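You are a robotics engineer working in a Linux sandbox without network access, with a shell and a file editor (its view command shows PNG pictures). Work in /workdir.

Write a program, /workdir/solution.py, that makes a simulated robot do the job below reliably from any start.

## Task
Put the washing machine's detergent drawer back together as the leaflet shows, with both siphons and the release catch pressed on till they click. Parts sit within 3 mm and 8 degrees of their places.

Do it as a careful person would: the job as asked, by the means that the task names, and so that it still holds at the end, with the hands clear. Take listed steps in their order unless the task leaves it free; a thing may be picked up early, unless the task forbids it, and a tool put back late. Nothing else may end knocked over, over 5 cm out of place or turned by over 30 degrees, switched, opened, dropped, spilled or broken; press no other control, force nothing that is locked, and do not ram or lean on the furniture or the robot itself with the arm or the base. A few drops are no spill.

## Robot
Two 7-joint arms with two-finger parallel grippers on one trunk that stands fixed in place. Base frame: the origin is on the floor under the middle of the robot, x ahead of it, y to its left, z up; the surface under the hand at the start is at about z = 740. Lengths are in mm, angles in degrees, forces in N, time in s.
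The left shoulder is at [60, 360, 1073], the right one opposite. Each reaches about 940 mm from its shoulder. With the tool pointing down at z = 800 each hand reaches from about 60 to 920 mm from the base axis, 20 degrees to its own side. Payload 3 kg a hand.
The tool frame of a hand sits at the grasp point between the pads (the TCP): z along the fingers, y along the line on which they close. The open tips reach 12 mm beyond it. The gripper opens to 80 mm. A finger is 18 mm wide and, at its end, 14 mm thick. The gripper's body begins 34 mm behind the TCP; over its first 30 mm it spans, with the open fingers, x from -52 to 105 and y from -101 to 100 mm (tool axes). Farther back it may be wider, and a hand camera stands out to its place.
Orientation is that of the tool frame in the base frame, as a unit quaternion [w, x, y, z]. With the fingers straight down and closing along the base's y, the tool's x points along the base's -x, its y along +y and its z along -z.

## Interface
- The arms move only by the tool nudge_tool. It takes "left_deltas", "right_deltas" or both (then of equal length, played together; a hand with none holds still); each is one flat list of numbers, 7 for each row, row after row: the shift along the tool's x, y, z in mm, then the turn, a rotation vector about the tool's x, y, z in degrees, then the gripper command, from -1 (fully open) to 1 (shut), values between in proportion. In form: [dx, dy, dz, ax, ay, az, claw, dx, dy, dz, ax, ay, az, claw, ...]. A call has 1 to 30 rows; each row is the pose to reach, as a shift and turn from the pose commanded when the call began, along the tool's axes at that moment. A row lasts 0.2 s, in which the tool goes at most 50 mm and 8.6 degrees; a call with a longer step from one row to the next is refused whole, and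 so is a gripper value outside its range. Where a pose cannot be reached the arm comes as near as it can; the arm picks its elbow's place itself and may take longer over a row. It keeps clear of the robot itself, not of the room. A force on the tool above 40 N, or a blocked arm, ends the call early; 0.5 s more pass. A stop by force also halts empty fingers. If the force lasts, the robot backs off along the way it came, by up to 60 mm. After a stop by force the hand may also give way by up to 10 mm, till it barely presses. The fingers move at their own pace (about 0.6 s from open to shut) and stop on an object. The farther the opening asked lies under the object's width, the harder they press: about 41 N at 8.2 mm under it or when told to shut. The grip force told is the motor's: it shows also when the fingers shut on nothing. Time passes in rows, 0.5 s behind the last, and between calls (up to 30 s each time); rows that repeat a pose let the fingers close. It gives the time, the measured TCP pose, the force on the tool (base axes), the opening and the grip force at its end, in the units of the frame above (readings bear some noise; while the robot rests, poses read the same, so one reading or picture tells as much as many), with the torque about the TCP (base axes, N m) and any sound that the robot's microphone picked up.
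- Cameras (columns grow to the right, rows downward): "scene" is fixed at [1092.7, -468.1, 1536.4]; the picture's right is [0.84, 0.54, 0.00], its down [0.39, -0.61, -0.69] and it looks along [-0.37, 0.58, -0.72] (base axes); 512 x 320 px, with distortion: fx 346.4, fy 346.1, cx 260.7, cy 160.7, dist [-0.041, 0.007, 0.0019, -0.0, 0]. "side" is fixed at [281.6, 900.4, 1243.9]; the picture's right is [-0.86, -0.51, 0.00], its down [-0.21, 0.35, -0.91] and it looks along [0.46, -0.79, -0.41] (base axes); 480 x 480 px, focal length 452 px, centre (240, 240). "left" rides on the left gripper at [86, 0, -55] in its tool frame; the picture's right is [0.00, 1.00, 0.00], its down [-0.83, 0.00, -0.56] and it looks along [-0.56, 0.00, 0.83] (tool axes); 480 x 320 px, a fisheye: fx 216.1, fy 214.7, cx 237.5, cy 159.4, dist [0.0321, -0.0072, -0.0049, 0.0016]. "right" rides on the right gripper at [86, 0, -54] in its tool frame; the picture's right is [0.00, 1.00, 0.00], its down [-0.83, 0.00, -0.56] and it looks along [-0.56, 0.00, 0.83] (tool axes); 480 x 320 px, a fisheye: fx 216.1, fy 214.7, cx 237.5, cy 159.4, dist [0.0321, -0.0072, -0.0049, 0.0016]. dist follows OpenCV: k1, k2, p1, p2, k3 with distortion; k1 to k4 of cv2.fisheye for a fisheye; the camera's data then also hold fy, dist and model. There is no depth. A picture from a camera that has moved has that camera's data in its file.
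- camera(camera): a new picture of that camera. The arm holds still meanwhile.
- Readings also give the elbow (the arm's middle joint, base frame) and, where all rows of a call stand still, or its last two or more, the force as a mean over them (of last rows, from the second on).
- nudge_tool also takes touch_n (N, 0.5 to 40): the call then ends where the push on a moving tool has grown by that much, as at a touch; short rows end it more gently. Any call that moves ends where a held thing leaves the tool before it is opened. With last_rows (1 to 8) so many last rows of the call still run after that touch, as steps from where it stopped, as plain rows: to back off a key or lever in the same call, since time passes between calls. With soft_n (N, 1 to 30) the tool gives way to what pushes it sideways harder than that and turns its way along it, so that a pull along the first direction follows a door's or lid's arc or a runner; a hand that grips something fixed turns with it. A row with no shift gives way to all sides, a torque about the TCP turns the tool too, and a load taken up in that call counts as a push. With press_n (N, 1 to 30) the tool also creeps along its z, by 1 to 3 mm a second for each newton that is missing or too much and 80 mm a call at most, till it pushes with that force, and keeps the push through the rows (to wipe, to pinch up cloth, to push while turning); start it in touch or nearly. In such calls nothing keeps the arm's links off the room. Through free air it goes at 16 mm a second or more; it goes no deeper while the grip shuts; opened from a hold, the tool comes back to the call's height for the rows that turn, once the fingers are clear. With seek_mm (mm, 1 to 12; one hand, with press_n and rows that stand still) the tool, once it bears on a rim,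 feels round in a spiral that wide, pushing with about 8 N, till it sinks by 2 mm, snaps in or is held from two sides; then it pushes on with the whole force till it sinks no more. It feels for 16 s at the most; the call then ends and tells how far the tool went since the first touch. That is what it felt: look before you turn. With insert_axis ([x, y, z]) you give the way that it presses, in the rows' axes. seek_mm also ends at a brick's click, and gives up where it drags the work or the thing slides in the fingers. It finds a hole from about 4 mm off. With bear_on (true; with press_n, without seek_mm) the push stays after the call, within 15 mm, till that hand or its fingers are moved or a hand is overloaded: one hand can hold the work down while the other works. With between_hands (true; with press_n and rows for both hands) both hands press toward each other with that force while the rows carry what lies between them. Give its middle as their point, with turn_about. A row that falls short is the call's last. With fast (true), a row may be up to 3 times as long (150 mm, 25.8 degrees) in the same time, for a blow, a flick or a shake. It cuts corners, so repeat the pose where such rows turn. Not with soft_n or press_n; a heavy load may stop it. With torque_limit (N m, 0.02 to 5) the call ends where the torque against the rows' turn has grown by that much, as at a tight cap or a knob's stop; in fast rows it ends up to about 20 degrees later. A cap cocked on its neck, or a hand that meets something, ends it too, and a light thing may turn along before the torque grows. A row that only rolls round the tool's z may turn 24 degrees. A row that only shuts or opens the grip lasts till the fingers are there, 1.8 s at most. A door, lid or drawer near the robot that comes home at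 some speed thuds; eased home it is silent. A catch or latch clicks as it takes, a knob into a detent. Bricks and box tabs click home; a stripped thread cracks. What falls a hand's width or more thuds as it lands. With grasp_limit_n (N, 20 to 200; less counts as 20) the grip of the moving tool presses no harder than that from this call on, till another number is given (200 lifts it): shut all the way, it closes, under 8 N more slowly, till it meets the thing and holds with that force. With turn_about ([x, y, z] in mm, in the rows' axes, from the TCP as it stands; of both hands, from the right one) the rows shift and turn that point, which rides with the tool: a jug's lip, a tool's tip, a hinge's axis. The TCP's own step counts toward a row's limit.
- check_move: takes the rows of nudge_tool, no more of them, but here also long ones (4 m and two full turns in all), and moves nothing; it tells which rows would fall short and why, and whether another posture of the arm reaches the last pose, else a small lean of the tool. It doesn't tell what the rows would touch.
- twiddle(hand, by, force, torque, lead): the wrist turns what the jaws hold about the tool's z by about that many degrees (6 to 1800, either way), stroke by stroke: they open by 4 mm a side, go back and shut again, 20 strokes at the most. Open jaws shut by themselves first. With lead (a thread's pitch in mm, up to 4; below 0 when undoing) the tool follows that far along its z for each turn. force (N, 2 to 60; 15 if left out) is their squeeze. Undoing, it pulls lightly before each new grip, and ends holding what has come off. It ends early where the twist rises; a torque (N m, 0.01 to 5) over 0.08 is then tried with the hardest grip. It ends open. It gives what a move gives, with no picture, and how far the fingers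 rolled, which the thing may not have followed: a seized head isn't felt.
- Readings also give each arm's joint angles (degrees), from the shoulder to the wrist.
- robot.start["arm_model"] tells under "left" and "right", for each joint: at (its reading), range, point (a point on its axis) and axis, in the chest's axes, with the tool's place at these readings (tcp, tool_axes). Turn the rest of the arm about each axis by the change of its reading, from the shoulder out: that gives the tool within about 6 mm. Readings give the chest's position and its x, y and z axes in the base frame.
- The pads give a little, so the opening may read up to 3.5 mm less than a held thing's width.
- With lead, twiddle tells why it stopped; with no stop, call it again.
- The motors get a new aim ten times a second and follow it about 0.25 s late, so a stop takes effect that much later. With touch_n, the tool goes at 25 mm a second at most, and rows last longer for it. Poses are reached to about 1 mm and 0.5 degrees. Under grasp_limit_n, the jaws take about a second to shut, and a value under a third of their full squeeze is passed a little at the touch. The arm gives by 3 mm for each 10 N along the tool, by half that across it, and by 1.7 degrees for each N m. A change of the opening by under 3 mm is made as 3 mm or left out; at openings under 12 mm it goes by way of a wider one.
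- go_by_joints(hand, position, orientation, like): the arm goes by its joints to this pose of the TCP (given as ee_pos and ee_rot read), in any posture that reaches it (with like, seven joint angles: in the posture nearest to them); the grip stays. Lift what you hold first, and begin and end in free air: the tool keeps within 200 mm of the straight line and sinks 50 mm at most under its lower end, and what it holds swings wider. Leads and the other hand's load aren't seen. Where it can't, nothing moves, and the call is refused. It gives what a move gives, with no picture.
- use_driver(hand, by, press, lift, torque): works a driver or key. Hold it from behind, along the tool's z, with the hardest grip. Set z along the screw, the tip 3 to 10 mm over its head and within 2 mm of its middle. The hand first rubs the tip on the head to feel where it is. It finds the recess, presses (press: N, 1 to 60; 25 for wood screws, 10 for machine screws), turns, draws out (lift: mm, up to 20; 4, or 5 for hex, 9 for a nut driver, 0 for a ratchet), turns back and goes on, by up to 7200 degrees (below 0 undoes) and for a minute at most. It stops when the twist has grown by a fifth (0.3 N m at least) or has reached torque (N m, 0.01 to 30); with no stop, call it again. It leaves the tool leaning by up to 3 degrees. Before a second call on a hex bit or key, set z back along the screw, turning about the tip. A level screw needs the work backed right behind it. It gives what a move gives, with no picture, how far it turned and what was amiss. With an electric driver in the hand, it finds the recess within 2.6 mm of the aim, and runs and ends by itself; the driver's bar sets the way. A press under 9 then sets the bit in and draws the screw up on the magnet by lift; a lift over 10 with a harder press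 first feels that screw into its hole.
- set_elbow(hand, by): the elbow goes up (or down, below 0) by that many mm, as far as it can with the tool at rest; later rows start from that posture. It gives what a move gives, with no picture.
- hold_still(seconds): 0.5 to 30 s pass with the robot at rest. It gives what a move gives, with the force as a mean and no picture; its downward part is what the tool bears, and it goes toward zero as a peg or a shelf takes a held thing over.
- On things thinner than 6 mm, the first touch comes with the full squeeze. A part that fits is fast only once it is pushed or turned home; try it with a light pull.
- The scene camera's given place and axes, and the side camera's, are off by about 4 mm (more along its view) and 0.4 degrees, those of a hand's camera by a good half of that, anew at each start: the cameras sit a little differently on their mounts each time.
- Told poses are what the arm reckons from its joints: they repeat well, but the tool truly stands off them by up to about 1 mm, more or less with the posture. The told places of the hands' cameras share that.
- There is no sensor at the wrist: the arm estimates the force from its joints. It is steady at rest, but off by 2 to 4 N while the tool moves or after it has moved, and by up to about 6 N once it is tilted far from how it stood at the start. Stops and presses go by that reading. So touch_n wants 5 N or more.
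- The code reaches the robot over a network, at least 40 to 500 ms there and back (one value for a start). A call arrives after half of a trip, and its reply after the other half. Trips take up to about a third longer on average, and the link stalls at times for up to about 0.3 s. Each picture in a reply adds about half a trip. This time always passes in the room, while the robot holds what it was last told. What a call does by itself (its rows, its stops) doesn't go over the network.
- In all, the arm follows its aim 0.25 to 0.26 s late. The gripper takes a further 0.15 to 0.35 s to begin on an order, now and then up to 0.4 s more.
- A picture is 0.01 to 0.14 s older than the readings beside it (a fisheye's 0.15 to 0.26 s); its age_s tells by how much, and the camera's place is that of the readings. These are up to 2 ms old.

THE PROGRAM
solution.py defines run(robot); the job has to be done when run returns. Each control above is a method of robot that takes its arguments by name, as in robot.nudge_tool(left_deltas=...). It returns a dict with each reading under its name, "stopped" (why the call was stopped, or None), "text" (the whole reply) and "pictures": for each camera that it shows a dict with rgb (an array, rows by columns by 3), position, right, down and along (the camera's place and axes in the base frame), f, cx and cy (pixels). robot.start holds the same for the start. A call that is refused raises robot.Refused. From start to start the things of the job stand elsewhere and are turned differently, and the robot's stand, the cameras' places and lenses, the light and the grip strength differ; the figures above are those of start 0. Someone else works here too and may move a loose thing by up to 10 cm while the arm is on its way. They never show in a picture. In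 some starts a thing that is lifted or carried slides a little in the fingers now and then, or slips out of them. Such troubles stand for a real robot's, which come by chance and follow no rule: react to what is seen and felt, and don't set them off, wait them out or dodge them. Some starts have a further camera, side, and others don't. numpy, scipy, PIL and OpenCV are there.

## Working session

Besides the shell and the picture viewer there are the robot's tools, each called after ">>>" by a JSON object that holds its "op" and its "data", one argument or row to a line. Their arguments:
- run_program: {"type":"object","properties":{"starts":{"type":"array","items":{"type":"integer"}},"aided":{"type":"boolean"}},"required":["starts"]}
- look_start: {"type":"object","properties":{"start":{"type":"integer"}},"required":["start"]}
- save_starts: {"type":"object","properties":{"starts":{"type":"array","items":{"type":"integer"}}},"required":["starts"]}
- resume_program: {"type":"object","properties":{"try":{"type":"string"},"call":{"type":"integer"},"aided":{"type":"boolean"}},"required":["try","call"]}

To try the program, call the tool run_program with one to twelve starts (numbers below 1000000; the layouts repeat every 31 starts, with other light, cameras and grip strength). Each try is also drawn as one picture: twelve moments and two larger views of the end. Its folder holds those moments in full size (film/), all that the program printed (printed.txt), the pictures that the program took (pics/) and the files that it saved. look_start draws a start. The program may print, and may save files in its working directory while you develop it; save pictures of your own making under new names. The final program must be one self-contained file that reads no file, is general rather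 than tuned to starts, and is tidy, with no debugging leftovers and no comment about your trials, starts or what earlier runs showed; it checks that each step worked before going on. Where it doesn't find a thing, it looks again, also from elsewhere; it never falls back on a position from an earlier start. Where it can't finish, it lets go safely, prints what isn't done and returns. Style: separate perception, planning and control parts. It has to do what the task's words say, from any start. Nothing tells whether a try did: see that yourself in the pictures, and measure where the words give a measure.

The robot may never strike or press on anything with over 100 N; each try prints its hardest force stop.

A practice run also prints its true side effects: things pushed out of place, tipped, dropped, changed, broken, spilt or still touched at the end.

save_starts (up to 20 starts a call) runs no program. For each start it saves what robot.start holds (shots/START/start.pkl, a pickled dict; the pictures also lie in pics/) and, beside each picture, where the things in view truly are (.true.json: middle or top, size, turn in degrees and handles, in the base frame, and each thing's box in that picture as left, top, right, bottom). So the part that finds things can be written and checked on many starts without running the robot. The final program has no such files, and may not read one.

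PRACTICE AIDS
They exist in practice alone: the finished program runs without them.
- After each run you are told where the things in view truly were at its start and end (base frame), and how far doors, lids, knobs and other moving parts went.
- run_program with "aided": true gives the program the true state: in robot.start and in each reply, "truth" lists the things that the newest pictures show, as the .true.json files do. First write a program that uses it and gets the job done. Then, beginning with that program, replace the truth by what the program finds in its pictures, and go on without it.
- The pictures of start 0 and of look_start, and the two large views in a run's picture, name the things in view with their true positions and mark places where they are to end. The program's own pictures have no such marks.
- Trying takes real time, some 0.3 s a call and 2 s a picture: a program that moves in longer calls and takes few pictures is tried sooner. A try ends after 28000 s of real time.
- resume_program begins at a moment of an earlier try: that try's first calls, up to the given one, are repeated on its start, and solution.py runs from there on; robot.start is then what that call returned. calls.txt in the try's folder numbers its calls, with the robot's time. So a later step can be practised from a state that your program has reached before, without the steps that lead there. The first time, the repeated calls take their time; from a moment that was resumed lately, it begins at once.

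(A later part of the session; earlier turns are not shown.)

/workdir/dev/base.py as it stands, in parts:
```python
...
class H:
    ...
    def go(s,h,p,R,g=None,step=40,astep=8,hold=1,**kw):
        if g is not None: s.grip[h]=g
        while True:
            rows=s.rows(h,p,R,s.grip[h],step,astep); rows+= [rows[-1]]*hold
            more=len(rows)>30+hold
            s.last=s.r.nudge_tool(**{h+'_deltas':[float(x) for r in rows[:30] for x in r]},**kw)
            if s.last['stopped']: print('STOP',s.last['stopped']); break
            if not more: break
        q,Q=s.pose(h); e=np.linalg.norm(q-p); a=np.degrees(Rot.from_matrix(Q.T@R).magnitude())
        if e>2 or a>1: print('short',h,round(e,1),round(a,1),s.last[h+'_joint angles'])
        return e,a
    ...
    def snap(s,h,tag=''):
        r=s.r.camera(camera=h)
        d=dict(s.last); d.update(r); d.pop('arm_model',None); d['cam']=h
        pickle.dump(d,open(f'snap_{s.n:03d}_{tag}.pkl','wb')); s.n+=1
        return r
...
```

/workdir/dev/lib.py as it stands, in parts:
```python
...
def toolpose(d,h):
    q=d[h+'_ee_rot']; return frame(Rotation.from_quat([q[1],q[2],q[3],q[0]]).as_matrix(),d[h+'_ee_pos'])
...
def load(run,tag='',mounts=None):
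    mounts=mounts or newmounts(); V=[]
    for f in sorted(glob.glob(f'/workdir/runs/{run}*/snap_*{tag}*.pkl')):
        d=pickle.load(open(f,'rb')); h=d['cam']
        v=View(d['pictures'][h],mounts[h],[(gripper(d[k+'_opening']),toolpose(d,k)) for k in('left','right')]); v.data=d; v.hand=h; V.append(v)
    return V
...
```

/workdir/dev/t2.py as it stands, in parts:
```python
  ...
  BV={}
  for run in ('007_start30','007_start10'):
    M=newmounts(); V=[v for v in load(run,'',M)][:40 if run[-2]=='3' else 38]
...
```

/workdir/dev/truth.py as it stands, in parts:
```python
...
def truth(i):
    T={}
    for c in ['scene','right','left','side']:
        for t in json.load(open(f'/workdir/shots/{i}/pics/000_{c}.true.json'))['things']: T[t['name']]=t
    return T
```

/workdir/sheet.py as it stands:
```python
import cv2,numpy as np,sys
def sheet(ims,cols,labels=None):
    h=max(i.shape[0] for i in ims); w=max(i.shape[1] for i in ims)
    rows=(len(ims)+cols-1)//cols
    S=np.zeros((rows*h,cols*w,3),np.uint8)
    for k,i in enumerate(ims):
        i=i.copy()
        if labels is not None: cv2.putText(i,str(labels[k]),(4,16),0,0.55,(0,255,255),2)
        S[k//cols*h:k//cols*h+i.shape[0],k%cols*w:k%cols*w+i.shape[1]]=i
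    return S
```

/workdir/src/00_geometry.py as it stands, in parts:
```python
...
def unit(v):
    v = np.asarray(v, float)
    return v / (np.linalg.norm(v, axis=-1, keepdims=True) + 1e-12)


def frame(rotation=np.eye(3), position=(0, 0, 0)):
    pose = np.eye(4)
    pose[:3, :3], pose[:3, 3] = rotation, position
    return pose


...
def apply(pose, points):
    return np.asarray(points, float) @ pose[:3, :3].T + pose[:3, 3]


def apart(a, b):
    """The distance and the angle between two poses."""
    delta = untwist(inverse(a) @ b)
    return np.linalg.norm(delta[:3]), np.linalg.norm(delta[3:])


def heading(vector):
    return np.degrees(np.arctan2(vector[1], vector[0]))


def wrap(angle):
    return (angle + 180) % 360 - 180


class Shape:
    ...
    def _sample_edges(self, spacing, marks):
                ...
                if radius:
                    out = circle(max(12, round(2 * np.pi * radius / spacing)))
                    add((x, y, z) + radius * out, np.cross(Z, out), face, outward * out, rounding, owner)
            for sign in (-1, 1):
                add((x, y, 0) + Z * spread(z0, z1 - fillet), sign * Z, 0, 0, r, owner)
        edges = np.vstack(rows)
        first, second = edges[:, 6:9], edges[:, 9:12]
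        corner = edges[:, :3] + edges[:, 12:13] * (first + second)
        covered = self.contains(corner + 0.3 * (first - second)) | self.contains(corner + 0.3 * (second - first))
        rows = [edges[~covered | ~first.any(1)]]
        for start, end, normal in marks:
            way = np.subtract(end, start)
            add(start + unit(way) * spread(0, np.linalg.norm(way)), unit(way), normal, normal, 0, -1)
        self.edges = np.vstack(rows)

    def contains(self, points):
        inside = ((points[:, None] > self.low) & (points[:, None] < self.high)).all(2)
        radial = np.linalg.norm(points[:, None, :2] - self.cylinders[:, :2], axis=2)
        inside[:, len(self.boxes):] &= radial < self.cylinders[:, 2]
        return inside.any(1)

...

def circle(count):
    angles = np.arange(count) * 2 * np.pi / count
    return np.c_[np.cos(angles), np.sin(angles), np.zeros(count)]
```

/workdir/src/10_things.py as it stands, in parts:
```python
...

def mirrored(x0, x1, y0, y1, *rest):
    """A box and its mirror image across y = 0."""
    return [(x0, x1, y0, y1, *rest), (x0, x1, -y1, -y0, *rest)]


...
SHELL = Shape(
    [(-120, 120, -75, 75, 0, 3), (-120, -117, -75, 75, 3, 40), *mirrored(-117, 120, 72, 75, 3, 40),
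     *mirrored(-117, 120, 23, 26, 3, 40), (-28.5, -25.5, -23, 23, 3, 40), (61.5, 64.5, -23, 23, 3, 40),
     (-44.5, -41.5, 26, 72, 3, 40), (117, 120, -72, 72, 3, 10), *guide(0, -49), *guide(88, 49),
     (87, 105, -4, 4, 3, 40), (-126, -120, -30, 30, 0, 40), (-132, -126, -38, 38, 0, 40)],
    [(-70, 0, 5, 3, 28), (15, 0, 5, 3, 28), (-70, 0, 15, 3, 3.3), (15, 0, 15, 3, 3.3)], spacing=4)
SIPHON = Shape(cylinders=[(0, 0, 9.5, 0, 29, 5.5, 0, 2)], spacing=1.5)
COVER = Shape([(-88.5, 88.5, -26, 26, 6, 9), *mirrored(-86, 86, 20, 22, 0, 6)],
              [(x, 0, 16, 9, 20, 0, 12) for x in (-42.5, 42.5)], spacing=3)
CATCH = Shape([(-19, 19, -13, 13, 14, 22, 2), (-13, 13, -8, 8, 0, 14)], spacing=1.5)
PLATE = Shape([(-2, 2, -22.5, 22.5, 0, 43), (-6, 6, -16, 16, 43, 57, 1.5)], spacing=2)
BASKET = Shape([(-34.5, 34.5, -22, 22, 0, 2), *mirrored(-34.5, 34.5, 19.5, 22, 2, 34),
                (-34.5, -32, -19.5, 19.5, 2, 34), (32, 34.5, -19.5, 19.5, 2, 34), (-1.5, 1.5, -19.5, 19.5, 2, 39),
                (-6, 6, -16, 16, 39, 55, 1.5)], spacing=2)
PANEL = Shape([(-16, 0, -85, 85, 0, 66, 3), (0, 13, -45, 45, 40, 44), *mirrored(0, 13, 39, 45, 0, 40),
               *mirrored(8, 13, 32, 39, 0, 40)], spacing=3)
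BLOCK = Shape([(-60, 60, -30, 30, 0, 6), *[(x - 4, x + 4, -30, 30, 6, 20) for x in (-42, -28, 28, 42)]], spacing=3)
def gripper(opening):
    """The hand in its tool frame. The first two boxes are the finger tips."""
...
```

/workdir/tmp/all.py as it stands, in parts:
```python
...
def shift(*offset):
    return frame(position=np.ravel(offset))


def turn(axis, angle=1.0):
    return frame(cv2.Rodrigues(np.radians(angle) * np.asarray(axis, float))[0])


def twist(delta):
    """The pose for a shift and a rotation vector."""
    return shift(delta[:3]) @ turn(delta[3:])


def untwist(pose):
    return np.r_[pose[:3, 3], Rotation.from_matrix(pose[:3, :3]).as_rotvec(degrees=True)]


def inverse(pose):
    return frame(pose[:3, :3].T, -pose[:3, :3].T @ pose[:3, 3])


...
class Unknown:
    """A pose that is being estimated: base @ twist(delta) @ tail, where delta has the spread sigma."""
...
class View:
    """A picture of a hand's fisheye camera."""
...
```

View /workdir/tmp/a.png

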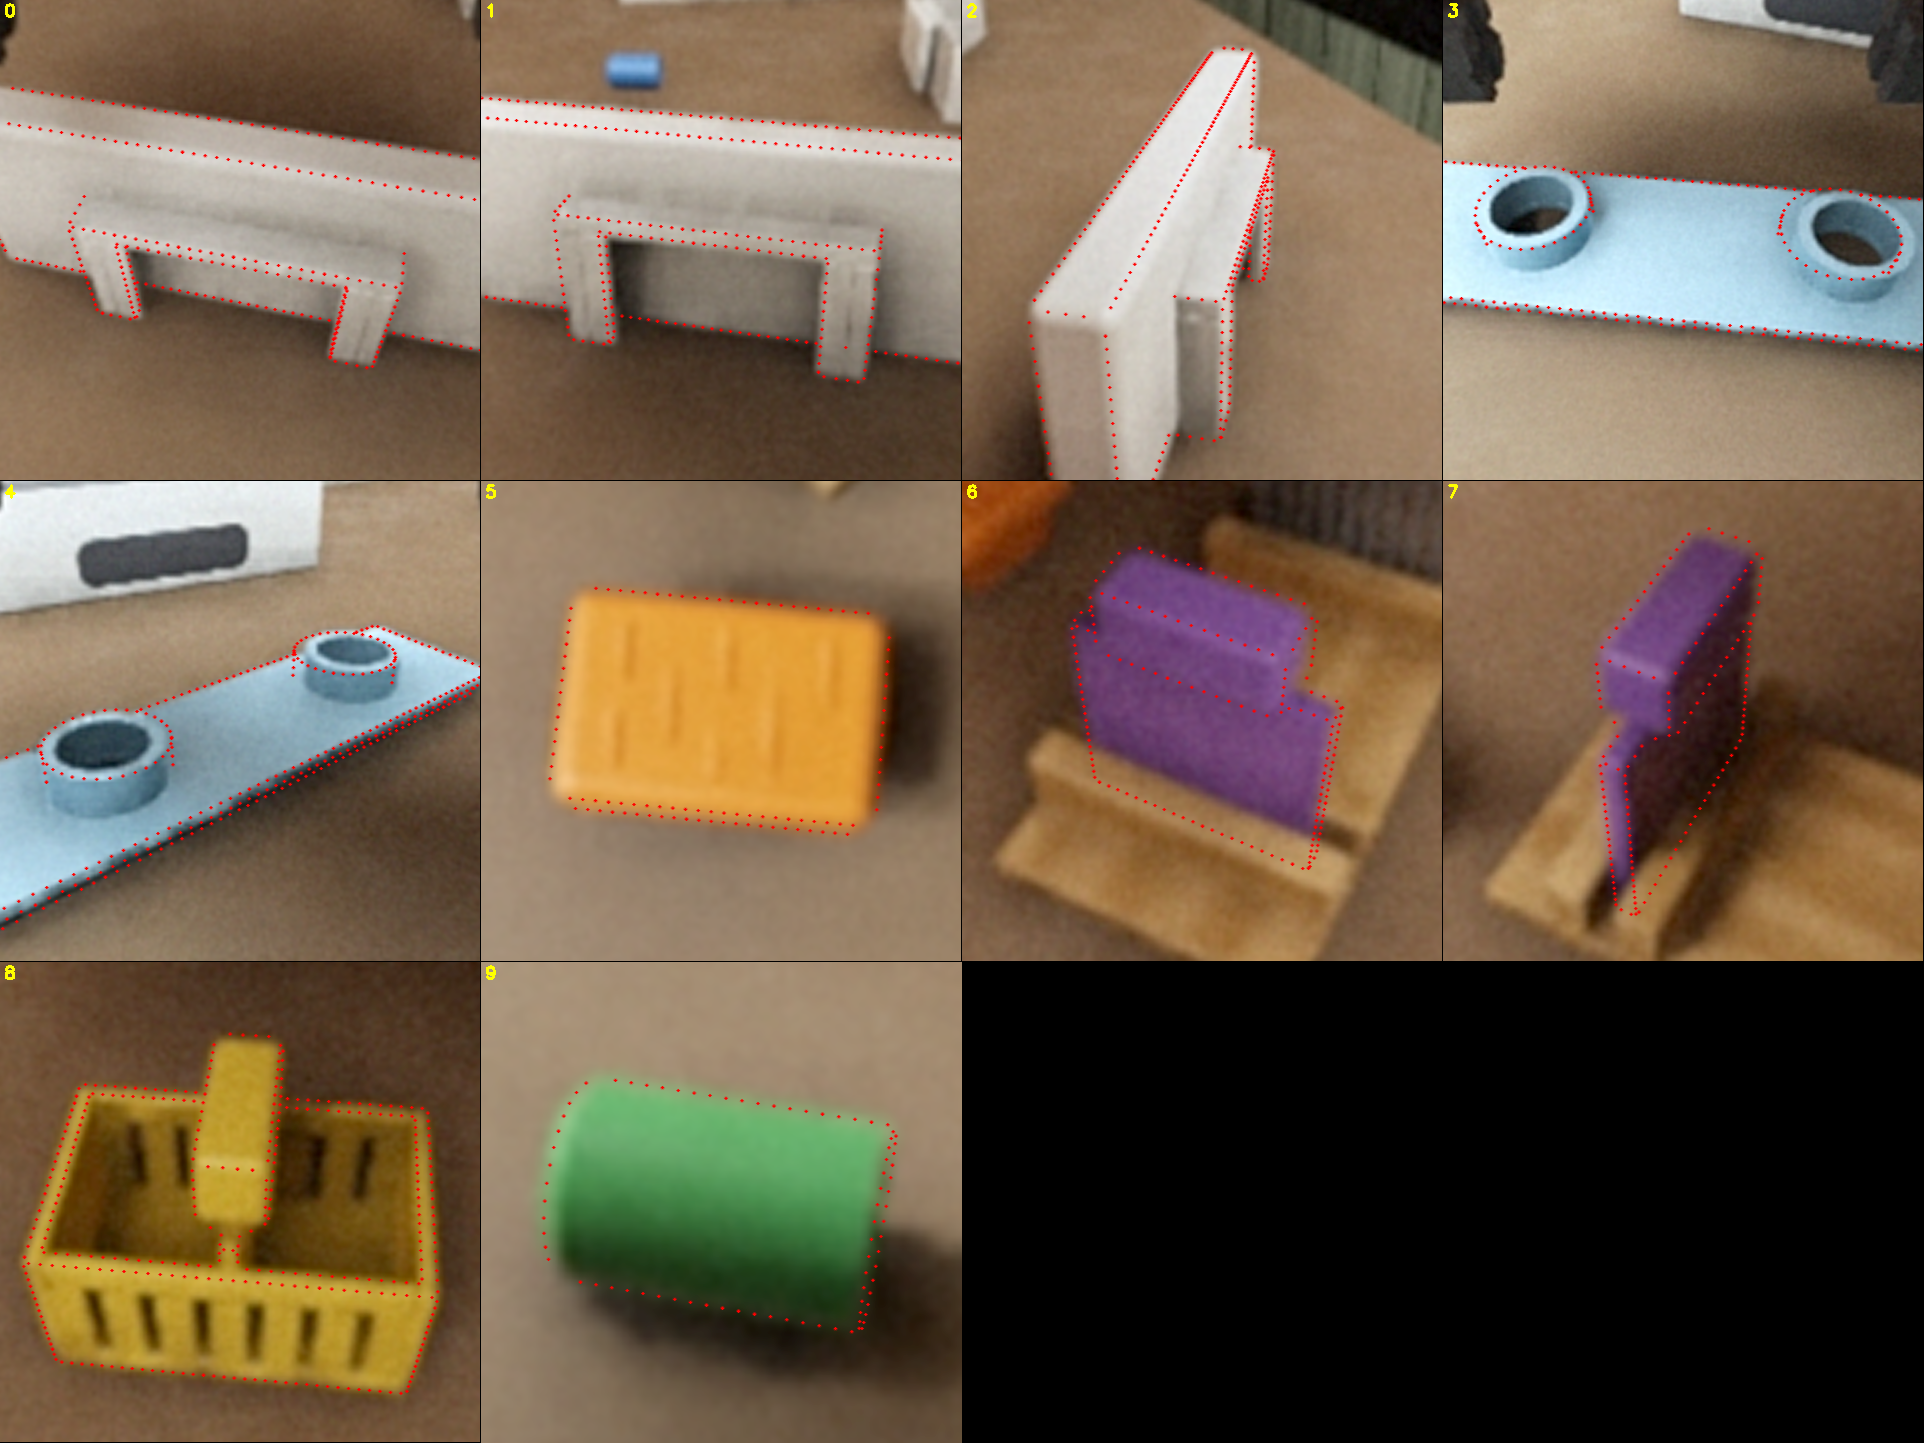

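```bash
cd /workdir/src; python3 - <<'E'
s=open('00_geometry.py').read()
s=s.replace("""        covered = self.contains(corner + 0.3 * (first - second)) | self.contains(corner + 0.3 * (second - first))
        rows = [edges[~covered | ~first.any(1)]]
""","""        covered = sum(self._contains(corner + k * (first - second), edges[:, 13]) for k in (-0.3, 0.3))
        rows = [edges[(covered == 0) | ~first.any(1)]]
""")
s=s.replace("""    def contains(self, points):
        inside""","""    def _contains(self, points, owners):
        inside""")
s=s.replace("""< self.cylinders[:, 2]
        return inside.any(1)""","""< self.cylinders[:, 2]
        return (inside & (owners[:, None] != np.arange(inside.shape[1]))).any(1)""")
s=s.replace("""def circle(count):""","""    def blocks(self, poses):
        \"\"\"The bounding boxes of the primitives at one or many poses.\"\"\"
        return Blocks.at(poses, (self.low + self.high) / 2, (self.high - self.low) / 2)


@dataclass
class Blocks:
    \"\"\"Oriented boxes: centres (..., n, 3), axes (..., n, 3, 3) and half sizes (n, 3).\"\"\"
    centres: np.ndarray
    axes: np.ndarray
    halves: np.ndarray

    @staticmethod
    def at(poses, centres, halves):
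        rotations = np.repeat(poses[..., None, :3, :3], len(centres), axis=-3)
        return Blocks(np.einsum("...nij,nj->...ni", rotations, centres) + poses[..., None, :3, 3], rotations, halves)

    @staticmethod
    def join(many):
        return Blocks(np.concatenate([b.centres for b in many], -2), np.concatenate([b.axes for b in many], -3),
                      np.concatenate([b.halves for b in many]))

    def lowest(self):
        return self.centres[..., 2] - (np.abs(self.axes[..., 2, :]) * self.halves).sum(-1)

    def gaps(self, fixed, most=40.0):
        \"\"\"For each box of each of many placings, a lower bound of its distance to the fixed boxes.\"\"\"
        offsets = fixed.centres - self.centres[:, :, None]
        reach = np.linalg.norm(self.halves, axis=1)[:, None] + np.linalg.norm(fixed.halves, axis=1) + most
        p, i, j = np.nonzero((offsets ** 2).sum(-1) < reach ** 2)
        a, b = self.axes[p, i].transpose(0, 2, 1), fixed.axes[j].transpose(0, 2, 1)
        crossed = np.cross(a[:, :, None], b[:, None]).reshape(-1, 9, 3)
        directions = unit(np.concatenate([a, b, crossed], 1))
        gap = np.abs(directions @ offsets[p, i, j][:, :, None])[..., 0]
        for axes, halves in ((self.axes[p, i], self.halves[i]), (fixed.axes[j], fixed.halves[j])):
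            gap -= (np.abs(directions @ axes) * halves[:, None]).sum(2)
        result = np.full(self.centres.shape[:2], most)
        np.minimum.at(result, (p, i), gap.max(1))
        return result


def circle(count):""").replace("index\n\n\n    def blocks","index\n\n    def blocks")
open('00_geometry.py','w').write(s)
E
cat > 30_kinematics.py <<'E'
# ======================================================================================
# Planning
# ======================================================================================

class Arm:
    """The kinematics of one arm, for many joint vectors or poses at a time."""
    RELAXED = np.array([0, 10, 0, 115, 0, 55, 0.0])
    STIFFNESS = np.array([0.05, 0, 1, 0, 0.25, 0, 0])

    def __init__(self, model, chest):
        self.reference, self.limits = np.array(model["at"]), np.array(model["range"])
        self.points, self.axes = apply(chest, model["point"]), unit(model["axis"]) @ chest[:3, :3].T
        self.tool = chest @ frame(Rotation.from_matrix(np.transpose(model["tool_axes"])).as_matrix(), model["tcp"])
        self.shoulder, elbow, wrist = self.points[[1, 3, 5]]

        def link(index, start, end, side, half_width, half_depth):
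            along = unit(end - start)
            side = unit(side - along * (side @ along))
            pose = frame(np.column_stack([along, side, np.cross(along, side)]), (start + end) / 2)
            return index, pose, np.array([[np.linalg.norm(end - start) / 2, half_width, half_depth]])
        forearm, offset = unit(wrist - elbow), unit(np.cross(self.axes[5], self.axes[6]))
        offset *= np.sign(offset @ (self.points[6] - wrist))
        self.links = [link(2, self.shoulder, elbow + 60 * unit(elbow - self.shoulder), self.axes[3], 110, 75),
                      link(4, elbow - 60 * forearm, wrist + 50 * forearm, self.axes[5], 115, 55),
                      link(5, wrist - 45 * offset, wrist + 135 * offset, self.axes[5], 55, 65)]

    def chain(self, joints):
        """How each link has moved from the reference posture, as an array (n, 7, 4, 4)."""
        turns = np.radians(np.atleast_2d(joints) - self.reference)[..., None] * self.axes
        moves = np.tile(np.eye(4), (*turns.shape[:2], 1, 1))
        moves[..., :3, :3] = Rotation.from_rotvec(turns.reshape(-1, 3)).as_matrix().reshape(-1, 7, 3, 3)
        moves[..., :3, 3] = self.points - np.einsum("nkij,kj->nki", moves[..., :3, :3], self.points)
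        for k in range(1, 7):
            moves[:, k] = moves[:, k - 1] @ moves[:, k]
        return moves

    def forward(self, joints):
        return self.chain(joints)[:, 6] @ self.tool

    def blocks(self, joints):
        moves = self.chain(joints)
        return Blocks.join([Blocks.at(moves[:, k] @ pose, np.zeros((1, 3)), half) for k, pose, half in self.links])

    def _guess(self, poses):
        joints = np.tile(self.RELAXED, (len(poses), 1))
        joints[:, 0] = self.axes[0, 2] * heading((poses[:, :3, 3] - 150 * poses[:, :3, 2] - self.shoulder).T)
        change = self.forward(joints)[:, :3, :3].transpose(0, 2, 1) @ poses[:, :3, :3]
        roll = heading((change[:, 0, 0] + change[:, 1, 1], change[:, 1, 0] - change[:, 0, 1]))
        middle = self.limits[6].mean()
        joints[:, 6] = middle + wrap(roll * np.sign(self.axes[6] @ self.tool[:3, 2]) - middle)
        return joints

    def solve(self, poses, seeds=None, margin=8):
        """Relaxed joint angles for tool poses, and which of the poses they reach with some room to spare."""
        joints = self._guess(poses) if seeds is None else np.array(seeds, float)
        low, high = self.limits.T + [[margin], [-margin]]
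        low[3] = 33
        for iteration in range(24):
            moves = self.chain(joints)
            tool = moves[:, 6] @ self.tool
            axes = np.einsum("nkij,kj->nki", moves[..., :3, :3], self.axes)
            points = np.einsum("nkij,kj->nki", moves[..., :3, :3], self.points) + moves[..., :3, 3]
            jacobian = np.concatenate([np.cross(axes, tool[:, None, :3, 3] - points) / 300, axes], 2)
            turned = Rotation.from_matrix(poses[:, :3, :3] @ tool[:, :3, :3].transpose(0, 2, 1), ).as_rotvec()
            error = np.c_[(poses[:, :3, 3] - tool[:, :3, 3]) / 300, turned]
            solver = jacobian @ np.linalg.inv(jacobian.transpose(0, 2, 1) @ jacobian + 1e-3 * np.eye(6))
            ease = np.radians(self.RELAXED - joints) * self.STIFFNESS * (iteration < 16)
            step = ease + np.einsum("nki,ni->nk", solver, error - np.einsum("nki,nk->ni", jacobian, ease))
            step /= np.maximum(1, np.abs(step).max(1, keepdims=True) / 0.4)
            joints = np.clip(joints + np.degrees(step), low, high)
        return joints, np.linalg.norm(error, axis=1) < 0.004


E
sed -i 's/transpose(0, 2, 1), ).as_rotvec/transpose(0, 2, 1)).as_rotvec/' 30_kinematics.py
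cd ../dev; cat > t3.py <<'E'
from lib import *
import time
s=pickle.load(open('/workdir/shots/10/start.pkl','rb'))
chest=frame(np.transpose(s['chest axes']),s['chest position'])
A={h:Arm(s['arm_model'][h],chest) for h in('left','right')}
V=load('007_start10')
for v in V[:40:2]:
    h=v.hand; q=np.array(v.data[h+'_joint angles']); P=toolpose(v.data,h)
    j,ok=A[h].solve(P[None])
    print(h[0],np.round(apart(A[h].forward(q)[0],P),1),q.round(),j[0].round(),ok)
t=time.time(); j,ok=A[h].solve(np.repeat(P[None],300,0)); print(time.time()-t)
t=time.time(); j,ok=A[h].solve(np.repeat(P[None],3,0)); print(time.time()-t)
E
python3 t3.py
```

```text
l [0.7 0.2] [  11.   12.    1.  138.   10.   31. -106.] [  11.   12.    2.  138.   10.   31. -106.] [ True]
l [0.1 0.1] [ 17.   8.  -1. 147.   2.  19.  -6.] [ 15.   8.   1. 147.   0.  19.  -5.] [ True]
l [0.5 0.2] [ 25.   9.  -7. 145.  -8.  22.  50.] [ 18.   9.  -0. 145. -11.  22.  52.] [ True]
l [0.4 0.1] [ 82.  21. -50. 135. -15.  38. 116.] [ 51.  14. -19. 134. -31.  42. 111.] [False]
l [0.6 0.1] [-135.   -3.  143.  168.  -22.  -17.   11.] [  9.   2.   1. 166. -15. -17.   5.] [False]
r [0.4 0.2] [ -9.  33.  -4. 110.   2.  32.  11.] [-12.  33.  -1. 110.  -1.  31.  13.] [ True]
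r [0.4 0.1] [ -8.  53.  -0.  70. -11.  79. -24.] [ -7.  53.  -2.  69. -10.  79. -25.] [ True]
r [0.8 0.1] [ -32.   40.   20.   99.  -11.   47. -119.] [ -15.   38.    1.   99.    6.   47. -129.] [ True]
r [0.5 0.2] [ -38.   55.   23.   69.    1.   76. -132.] [ -25.   53.    3.   68.   17.   78. -139.] [ True]
r [0.7 0.1] [-42.  26.  26. 129.  32.   9. -71.] [-24.  24.   9. 126.  51.  14. -84.] [ True]
r [0.7 0.2] [ 18.  34. -10. 108.   4.  34.  31.] [  9.  33.  -1. 108.  -5.  34.  37.] [ True]
r [0.7 0.1] [ 10.  58.  -2.  60.  -3.  86. -10.] [ 10.  58.  -1.  60.  -4.  86. -10.] [ True]
r [0.8 0.1] [  -9.   38.   16.  100.   -6.   45. -102.] [   4.   37.    2.  100.    7.   45. -109.] [ True]
r [0.2 0.1] [ -22.   46.   23.   86.    8.   61. -119.] [  -7.   43.    4.   86.   23.   64. -127.] [ True]
r [0.6 0. ] [ -8.  23.  16. 134.  26.  -1. -40.] [-12.  23.  19. 134.  14.  -2. -30.] [ True]
r [0.7 0. ] [ 24.  33. -23. 112.  17.  33.  17.] [  3.  31.  -1. 112.  -4.  32.  31.] [ True]
r [1.1 0.1] [ 14.  54. -16.  69.   5.  82. -20.] [  5.  53.  -1.  69.  -6.  82. -14.] [ True]
r [0.7 0.1] [  -4.   35.    4.  103.    5.   44. -114.] [  -2.   35.    1.  103.    7.   44. -116.] [ True]
r [0.7 0.1] [ -17.   43.    8.   86.   18.   66. -129.] [ -13.   43.    3.   85.   22.   67. -131.] [ True]
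l [0.6 0.1] [-70.  53.  94. 134.  -1.  30. -74.] [  14.   -0.    1.  128.   69.   59. -117.] [ True]
0.04056978225708008
0.004091978073120117
```

```bash
cd /workdir/src; cat > 50_rig.py <<'E'
# ======================================================================================
# Control
# ======================================================================================

class Setback(Exception):
    """A step did not work out; the job looks again and plans anew."""


class Rig:
    """The arms, the grippers and the hand cameras."""

    def __init__(self, robot):
        self.robot, self.reading = robot, robot.start
        chest = frame(np.transpose(robot.start["chest axes"]), robot.start["chest position"])
        self.arms = {hand: Arm(robot.start["arm_model"][hand], chest) for hand in HANDS}
        self.mounts = {hand: Unknown(np.eye(4), (2.5, 2.5, 2.5, 0.3, 0.3, 0.3)) for hand in HANDS}
        self.asked = {hand: WIDEST for hand in HANDS}
        self.clicks = 0

    def tool(self, hand):
        w, x, y, z = self.reading[f"{hand}_ee_rot"]
        return frame(Rotation.from_quat([x, y, z, w]).as_matrix(), self.reading[f"{hand}_ee_pos"])

    def joints(self, hand):
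        return np.array(self.reading[f"{hand}_joint angles"])

    def opening(self, hand):
        return self.reading[f"{hand}_opening"]

    def force(self, hand):
        return np.array(self.reading[f"{hand}_contact_force"])

    def _note(self, reply):
        self.reading = reply
        self.clicks += "click" in reply["text"].lower()
        return reply["stopped"]

    def _rows(self, hand, poses):
        back, claw = inverse(self.tool(hand)), 1 - 2 * self.asked[hand] / WIDEST
        return {f"{hand}_deltas": [float(v) for pose in poses for v in (*untwist(back @ pose), claw)]}

    def play(self, hand, poses, **options):
        """Runs through poses, one a row. Returns why it was stopped, if it was."""
        poses = list(poses)
        while poses:
            start = self.tool(hand)
            count = sum(1 for _ in itertools.takewhile(lambda pose: apart(start, pose)[1] < 160, poses[:30]))
            stop = self._note(self.robot.nudge_tool(**self._rows(hand, poses[:count]), **options))
            if stop:
                return stop
            if count < len(poses) and np.any(np.array(apart(self.tool(hand), poses[count])) > (50, 8.6)):
                return "the arm fell short"
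            poses = poses[count:]
        return None

    def follow(self, hand, path, speed, **options):
        """Moves along a path of close poses at speed (mm/s), starting and ending gently."""
        path = [self.tool(hand), *path]
        steps = np.array([untwist(inverse(a) @ b) for a, b in zip(path, path[1:])])
        lengths = np.maximum(np.linalg.norm(steps[:, :3], axis=1) / (0.2 * speed),
                             np.linalg.norm(steps[:, 3:], axis=1) / min(7.5, 0.06 * speed))
        marks = np.r_[0, np.cumsum(lengths + 1e-6)]
        count = int(np.ceil(marks[-1] + (1 if speed > 30 else 0)))
        pace = np.minimum(1, 0.5 * np.minimum(np.arange(count) + 1, count - np.arange(count))) if speed > 30 else np.ones(count)
        places = np.interp(np.cumsum(pace) / pace.sum() * marks[-1], marks, np.arange(len(path)))
        index = np.minimum(places.astype(int), len(steps) - 1)
        poses = [path[i] @ twist(steps[i] * (place - i)) for i, place in zip(index, places)]
        return self.play(hand, [*poses, path[-1]], **options)

    def grip(self, hand, opening):
        self.asked[hand] = float(np.clip(opening, 0, WIDEST))
        self.play(hand, [self.tool(hand)] * 3)

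    def rest(self, seconds=0.5):
        self._note(self.robot.hold_still(seconds=seconds))

    def look(self, hand):
        return self.view(hand, self.robot.camera(camera=hand))

    def view(self, hand, reply):
        hands = [(gripper(self.opening(h)), self.tool(h)) for h in HANDS]
        return View(reply["pictures"][hand], self.mounts[hand], hands)


E
python3 - <<'E'
s=open('10_things.py').read()
s=s.replace("def mirrored(","""HANDS = ("left", "right")
WIDEST = 80.0
DOWN = turn(Y, 180)


def mirrored(""",1)
s=s.replace("(-88.5, 88.5, -26, 26, 6, 9)","(-89.5, 87.5, -26, 26, 6.5, 9)")
open('10_things.py','w').write(s)
E
cd ../dev; cat > dbg.py <<'E'


# ---- development aids ----
import pickle as _pk, time as _tm
_LOG=open('log.txt','w'); _N=[0]; _T0=_tm.time()
def log(*a):
    print(*a,file=_LOG,flush=True)
class _Spy:
    def __init__(s,r): s.r=r; s.start=r.start; s.Refused=r.Refused; s.n=0; s.last=r.start; s.truth={}; s.see(r.start)
    def see(s,rep):
        for t in rep.get('truth',[]): s.truth[t['name']]=t
    def __getattr__(s,name):
        def f(**k):
            rep=getattr(s.r,name)(**k); s.n+=1; s.see(rep)
            if name=='camera':
                d=dict(s.last); d.update(rep); d.pop('arm_model',None); d['cam']=k['camera']; d['call']=s.n
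                _pk.dump(d,open(f'snap_{_N[0]:03d}_.pkl','wb')); log(f'  [{s.n}] snap {_N[0]} {k["camera"]}'); _N[0]+=1
            elif name=='check_move': log(f'  [{s.n}] check',rep['text'][:160])
            else:
                s.last=rep; h=k.get('hand') or ('left' if 'left_deltas' in k else 'right' if 'right_deltas' in k else getattr(s,'h','left')); s.h=h
                extra=[l for l in rep['text'].split('\n') if not l.startswith(('t:','left_','right_','chest','left joints','right joints'))]
                log(f'  [{s.n}] t={rep["t"]} {name[:5]} {h[0]} n={len(k.get(h+"_deltas",[]))//7}',{a:b for a,b in k.items() if 'deltas' not in a and a!='hand'} or '',rep[h+'_ee_pos'],'F',rep[h+'_contact_force'],'o',rep[h+'_opening'],'q',[round(x) for x in rep[h+'_joint angles']],*extra)
            return rep
        return f
np.set_printoptions(suppress=True,precision=2,linewidth=170)
def tpose(t):
    n=t['name']; P=shift(t['centre'][0],t['centre'][1],t['foot_top_z'][0])@turn(Z,t['yaw'])
    if 'shell' in n: return SHELL,P@shift(6,0,0),np.eye(4)
    if 'cover' in n: return COVER,P@shift(1,0,0),np.eye(4)
    if 'siphon' in n: return SIPHON,P,shift(14.5,0,9.5)@turn(Y,-90)
    if 'panel' in n: return PANEL,P@shift(1.5,0,0),np.eye(4)
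    return {'release catch':CATCH,'liquid gate':PLATE,'fluff sieve':PLATE,'tab basket':BASKET,'slotted block':BLOCK}[n],P,np.eye(4)
E
cat > e2.py <<'E'
CAM=frame(np.array([[0,1,0],[-0.8267,0,-0.5625],[-0.5625,0,0.8267]]).T,(86,0,-54.5))
def line(a,b,n=40):
    d=untwist(inverse(a)@b); return [a@twist(d*k/n) for k in range(1,n+1)]
def run(robot):
    robot=_Spy(robot); rig=Rig(robot); T=robot.truth
    def go(h,P,speed=200,**k): return rig.follow(h,line(rig.tool(h),P),speed,**k)
    def up(h,z): P=rig.tool(h).copy(); P[2,3]=z; go(h,P)
    def over(h,P,z=900):
        up(h,max(z,rig.tool(h)[2,3])); Q=P.copy(); Q[2,3]=max(z,P[2,3]); 
        go(h,shift(*Q[:3,3])@DOWN); go(h,Q); go(h,P)
    def best(h,G):
        c=np.array([G,G@turn(Z,180)]); q,ok=rig.arms[h].solve(c); return c[np.argmin(np.abs(q[:,6]+45)+1000*~ok)]
    def aim(c,t):
        a=unit(np.subtract(t,c)); r=unit(np.cross(Z,a)); return frame(Rotation.from_matrix(np.column_stack([r,np.cross(a,r),a])@CAM[:3,:3].T).as_matrix())
    def watch(h,c,t):
        R=aim(c,t); go(h,shift(np.array(c)-R[:3,:3]@CAM[:3,3])@R); return rig.look(h)
    for name,h,G,w in (('siphon cover','left',shift(42.5,0,23)@DOWN,32),('front panel','left',shift(-8,0,62)@turn(Z,90)@DOWN,16),('release catch','right',shift(0,0,22)@DOWN,26),('liquid gate','right',shift(0,0,56)@turn(Z,90)@DOWN,12)):
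        o='left' if h=='right' else 'right'; s=1 if h=='left' else -1
        up(o,1000); go(o,shift(450,-s*480,1050)@DOWN)
        P=tpose(T[name])[1]; G=best(h,P@G)
        rig.grip(h,w+20); over(h,shift(0,0,50)@G); rig.look(h); go(h,G,60); rig.look(h); rig.grip(h,0); rig.look(h)
        go(h,shift(0,0,30)@G,60); rig.look(h)
        up(h,950); go(h,shift(560,s*60,1080)@DOWN); 
        for yaw,tilt in ((0,0),(s*45,0),(s*90,0),(0,45),(s*45,45),(s*90,45)):
            go(h,shift(560,s*60,1100)@turn(X,-s*tilt)@turn(Z,yaw)@DOWN)
            watch(o,(560,-s*130,1010),(560,s*50,1070)); 
        go(o,shift(450,-s*480,1050)@DOWN)
        over(h,shift(0,0,15)@G,950); go(h,shift(0,0,-3)@G,8,touch_n=6); rig.rest(); rig.grip(h,w+20); up(h,900)
        robot.set_elbow(hand=h,by=200); rig.rest()
    # move the shell
    h='left'; go('right',shift(450,-480,1050)@DOWN)
    P=tpose(T['detergent drawer shell'])[1]; G=best(h,P@shift(-27,0,38)@turn(Z,90)@DOWN)
    rig.grip(h,24); over(h,shift(0,0,50)@G); go(h,G,60); rig.grip(h,0); rig.look(h)
    go(h,shift(0,0,3)@G,30); go(h,shift(-70,-40,3)@G@turn(Z,35),80); rig.look(h); go(h,shift(-70,-40,0)@G@turn(Z,35),20); rig.grip(h,24); up(h,900); rig.look(h)
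E
cat ../src/[0-9]*.py dbg.py e2.py > ../solution.py
```

```text
(no output)
```

>>> {"op": "run_program", "data": {
  "starts": [30],
  "aided": true
}}

```text
start 30: the program ran to its end; ended at 363 s after 196 calls; force stops 0; side effects: none; picture: runs/008_start30/film.png
truly, at the start (base frame, mm): detergent drawer shell middle [657.0, 15.0, 760.0], turned 13.0 degrees; liquid gate middle [812.0, -159.0, 774.0], turned -114.0 degrees; fluff sieve middle [783.0, -222.0, 774.0], turned -114.0 degrees; tab basket middle [817.0, -420.0, 767.0], turned 150.0 degrees; siphon cover middle [539.0, 378.0, 750.0], turned 109.0 degrees; front panel middle [698.0, 364.0, 773.0], turned 5.0 degrees; blue siphon middle [535.0, 165.0, 749.0], turned 118.0 degrees; green siphon middle [658.0, -297.0, 749.0], turned -37.0 degrees; release catch middle [709.0, -231.0, 751.0], turned 107.0 degrees; slotted block middle [797.0, -190.0, 750.0], turned -114.0 degrees
truly, at the end (base frame, mm): detergent drawer shell middle [588.0, -38.0, 760.0], turned -22.0 degrees; liquid gate middle [812.0, -156.0, 774.0], turned -114.0 degrees; fluff sieve middle [784.0, -221.0, 774.0], turned -114.0 degrees; tab basket middle [817.0, -420.0, 767.0], turned 150.0 degrees; siphon cover middle [540.0, 378.0, 750.0], turned 109.0 degrees; front panel middle [698.0, 363.0, 773.0], turned 5.0 degrees; blue siphon middle [535.0, 165.0, 749.0], turned 118.0 degrees; green siphon middle [658.0, -297.0, 749.0], turned -37.0 degrees; release catch middle [682.0, -171.0, 751.0], turned 164.0 degrees; slotted block middle [797.0, -191.0, 750.0], turned -114.0 degrees
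```

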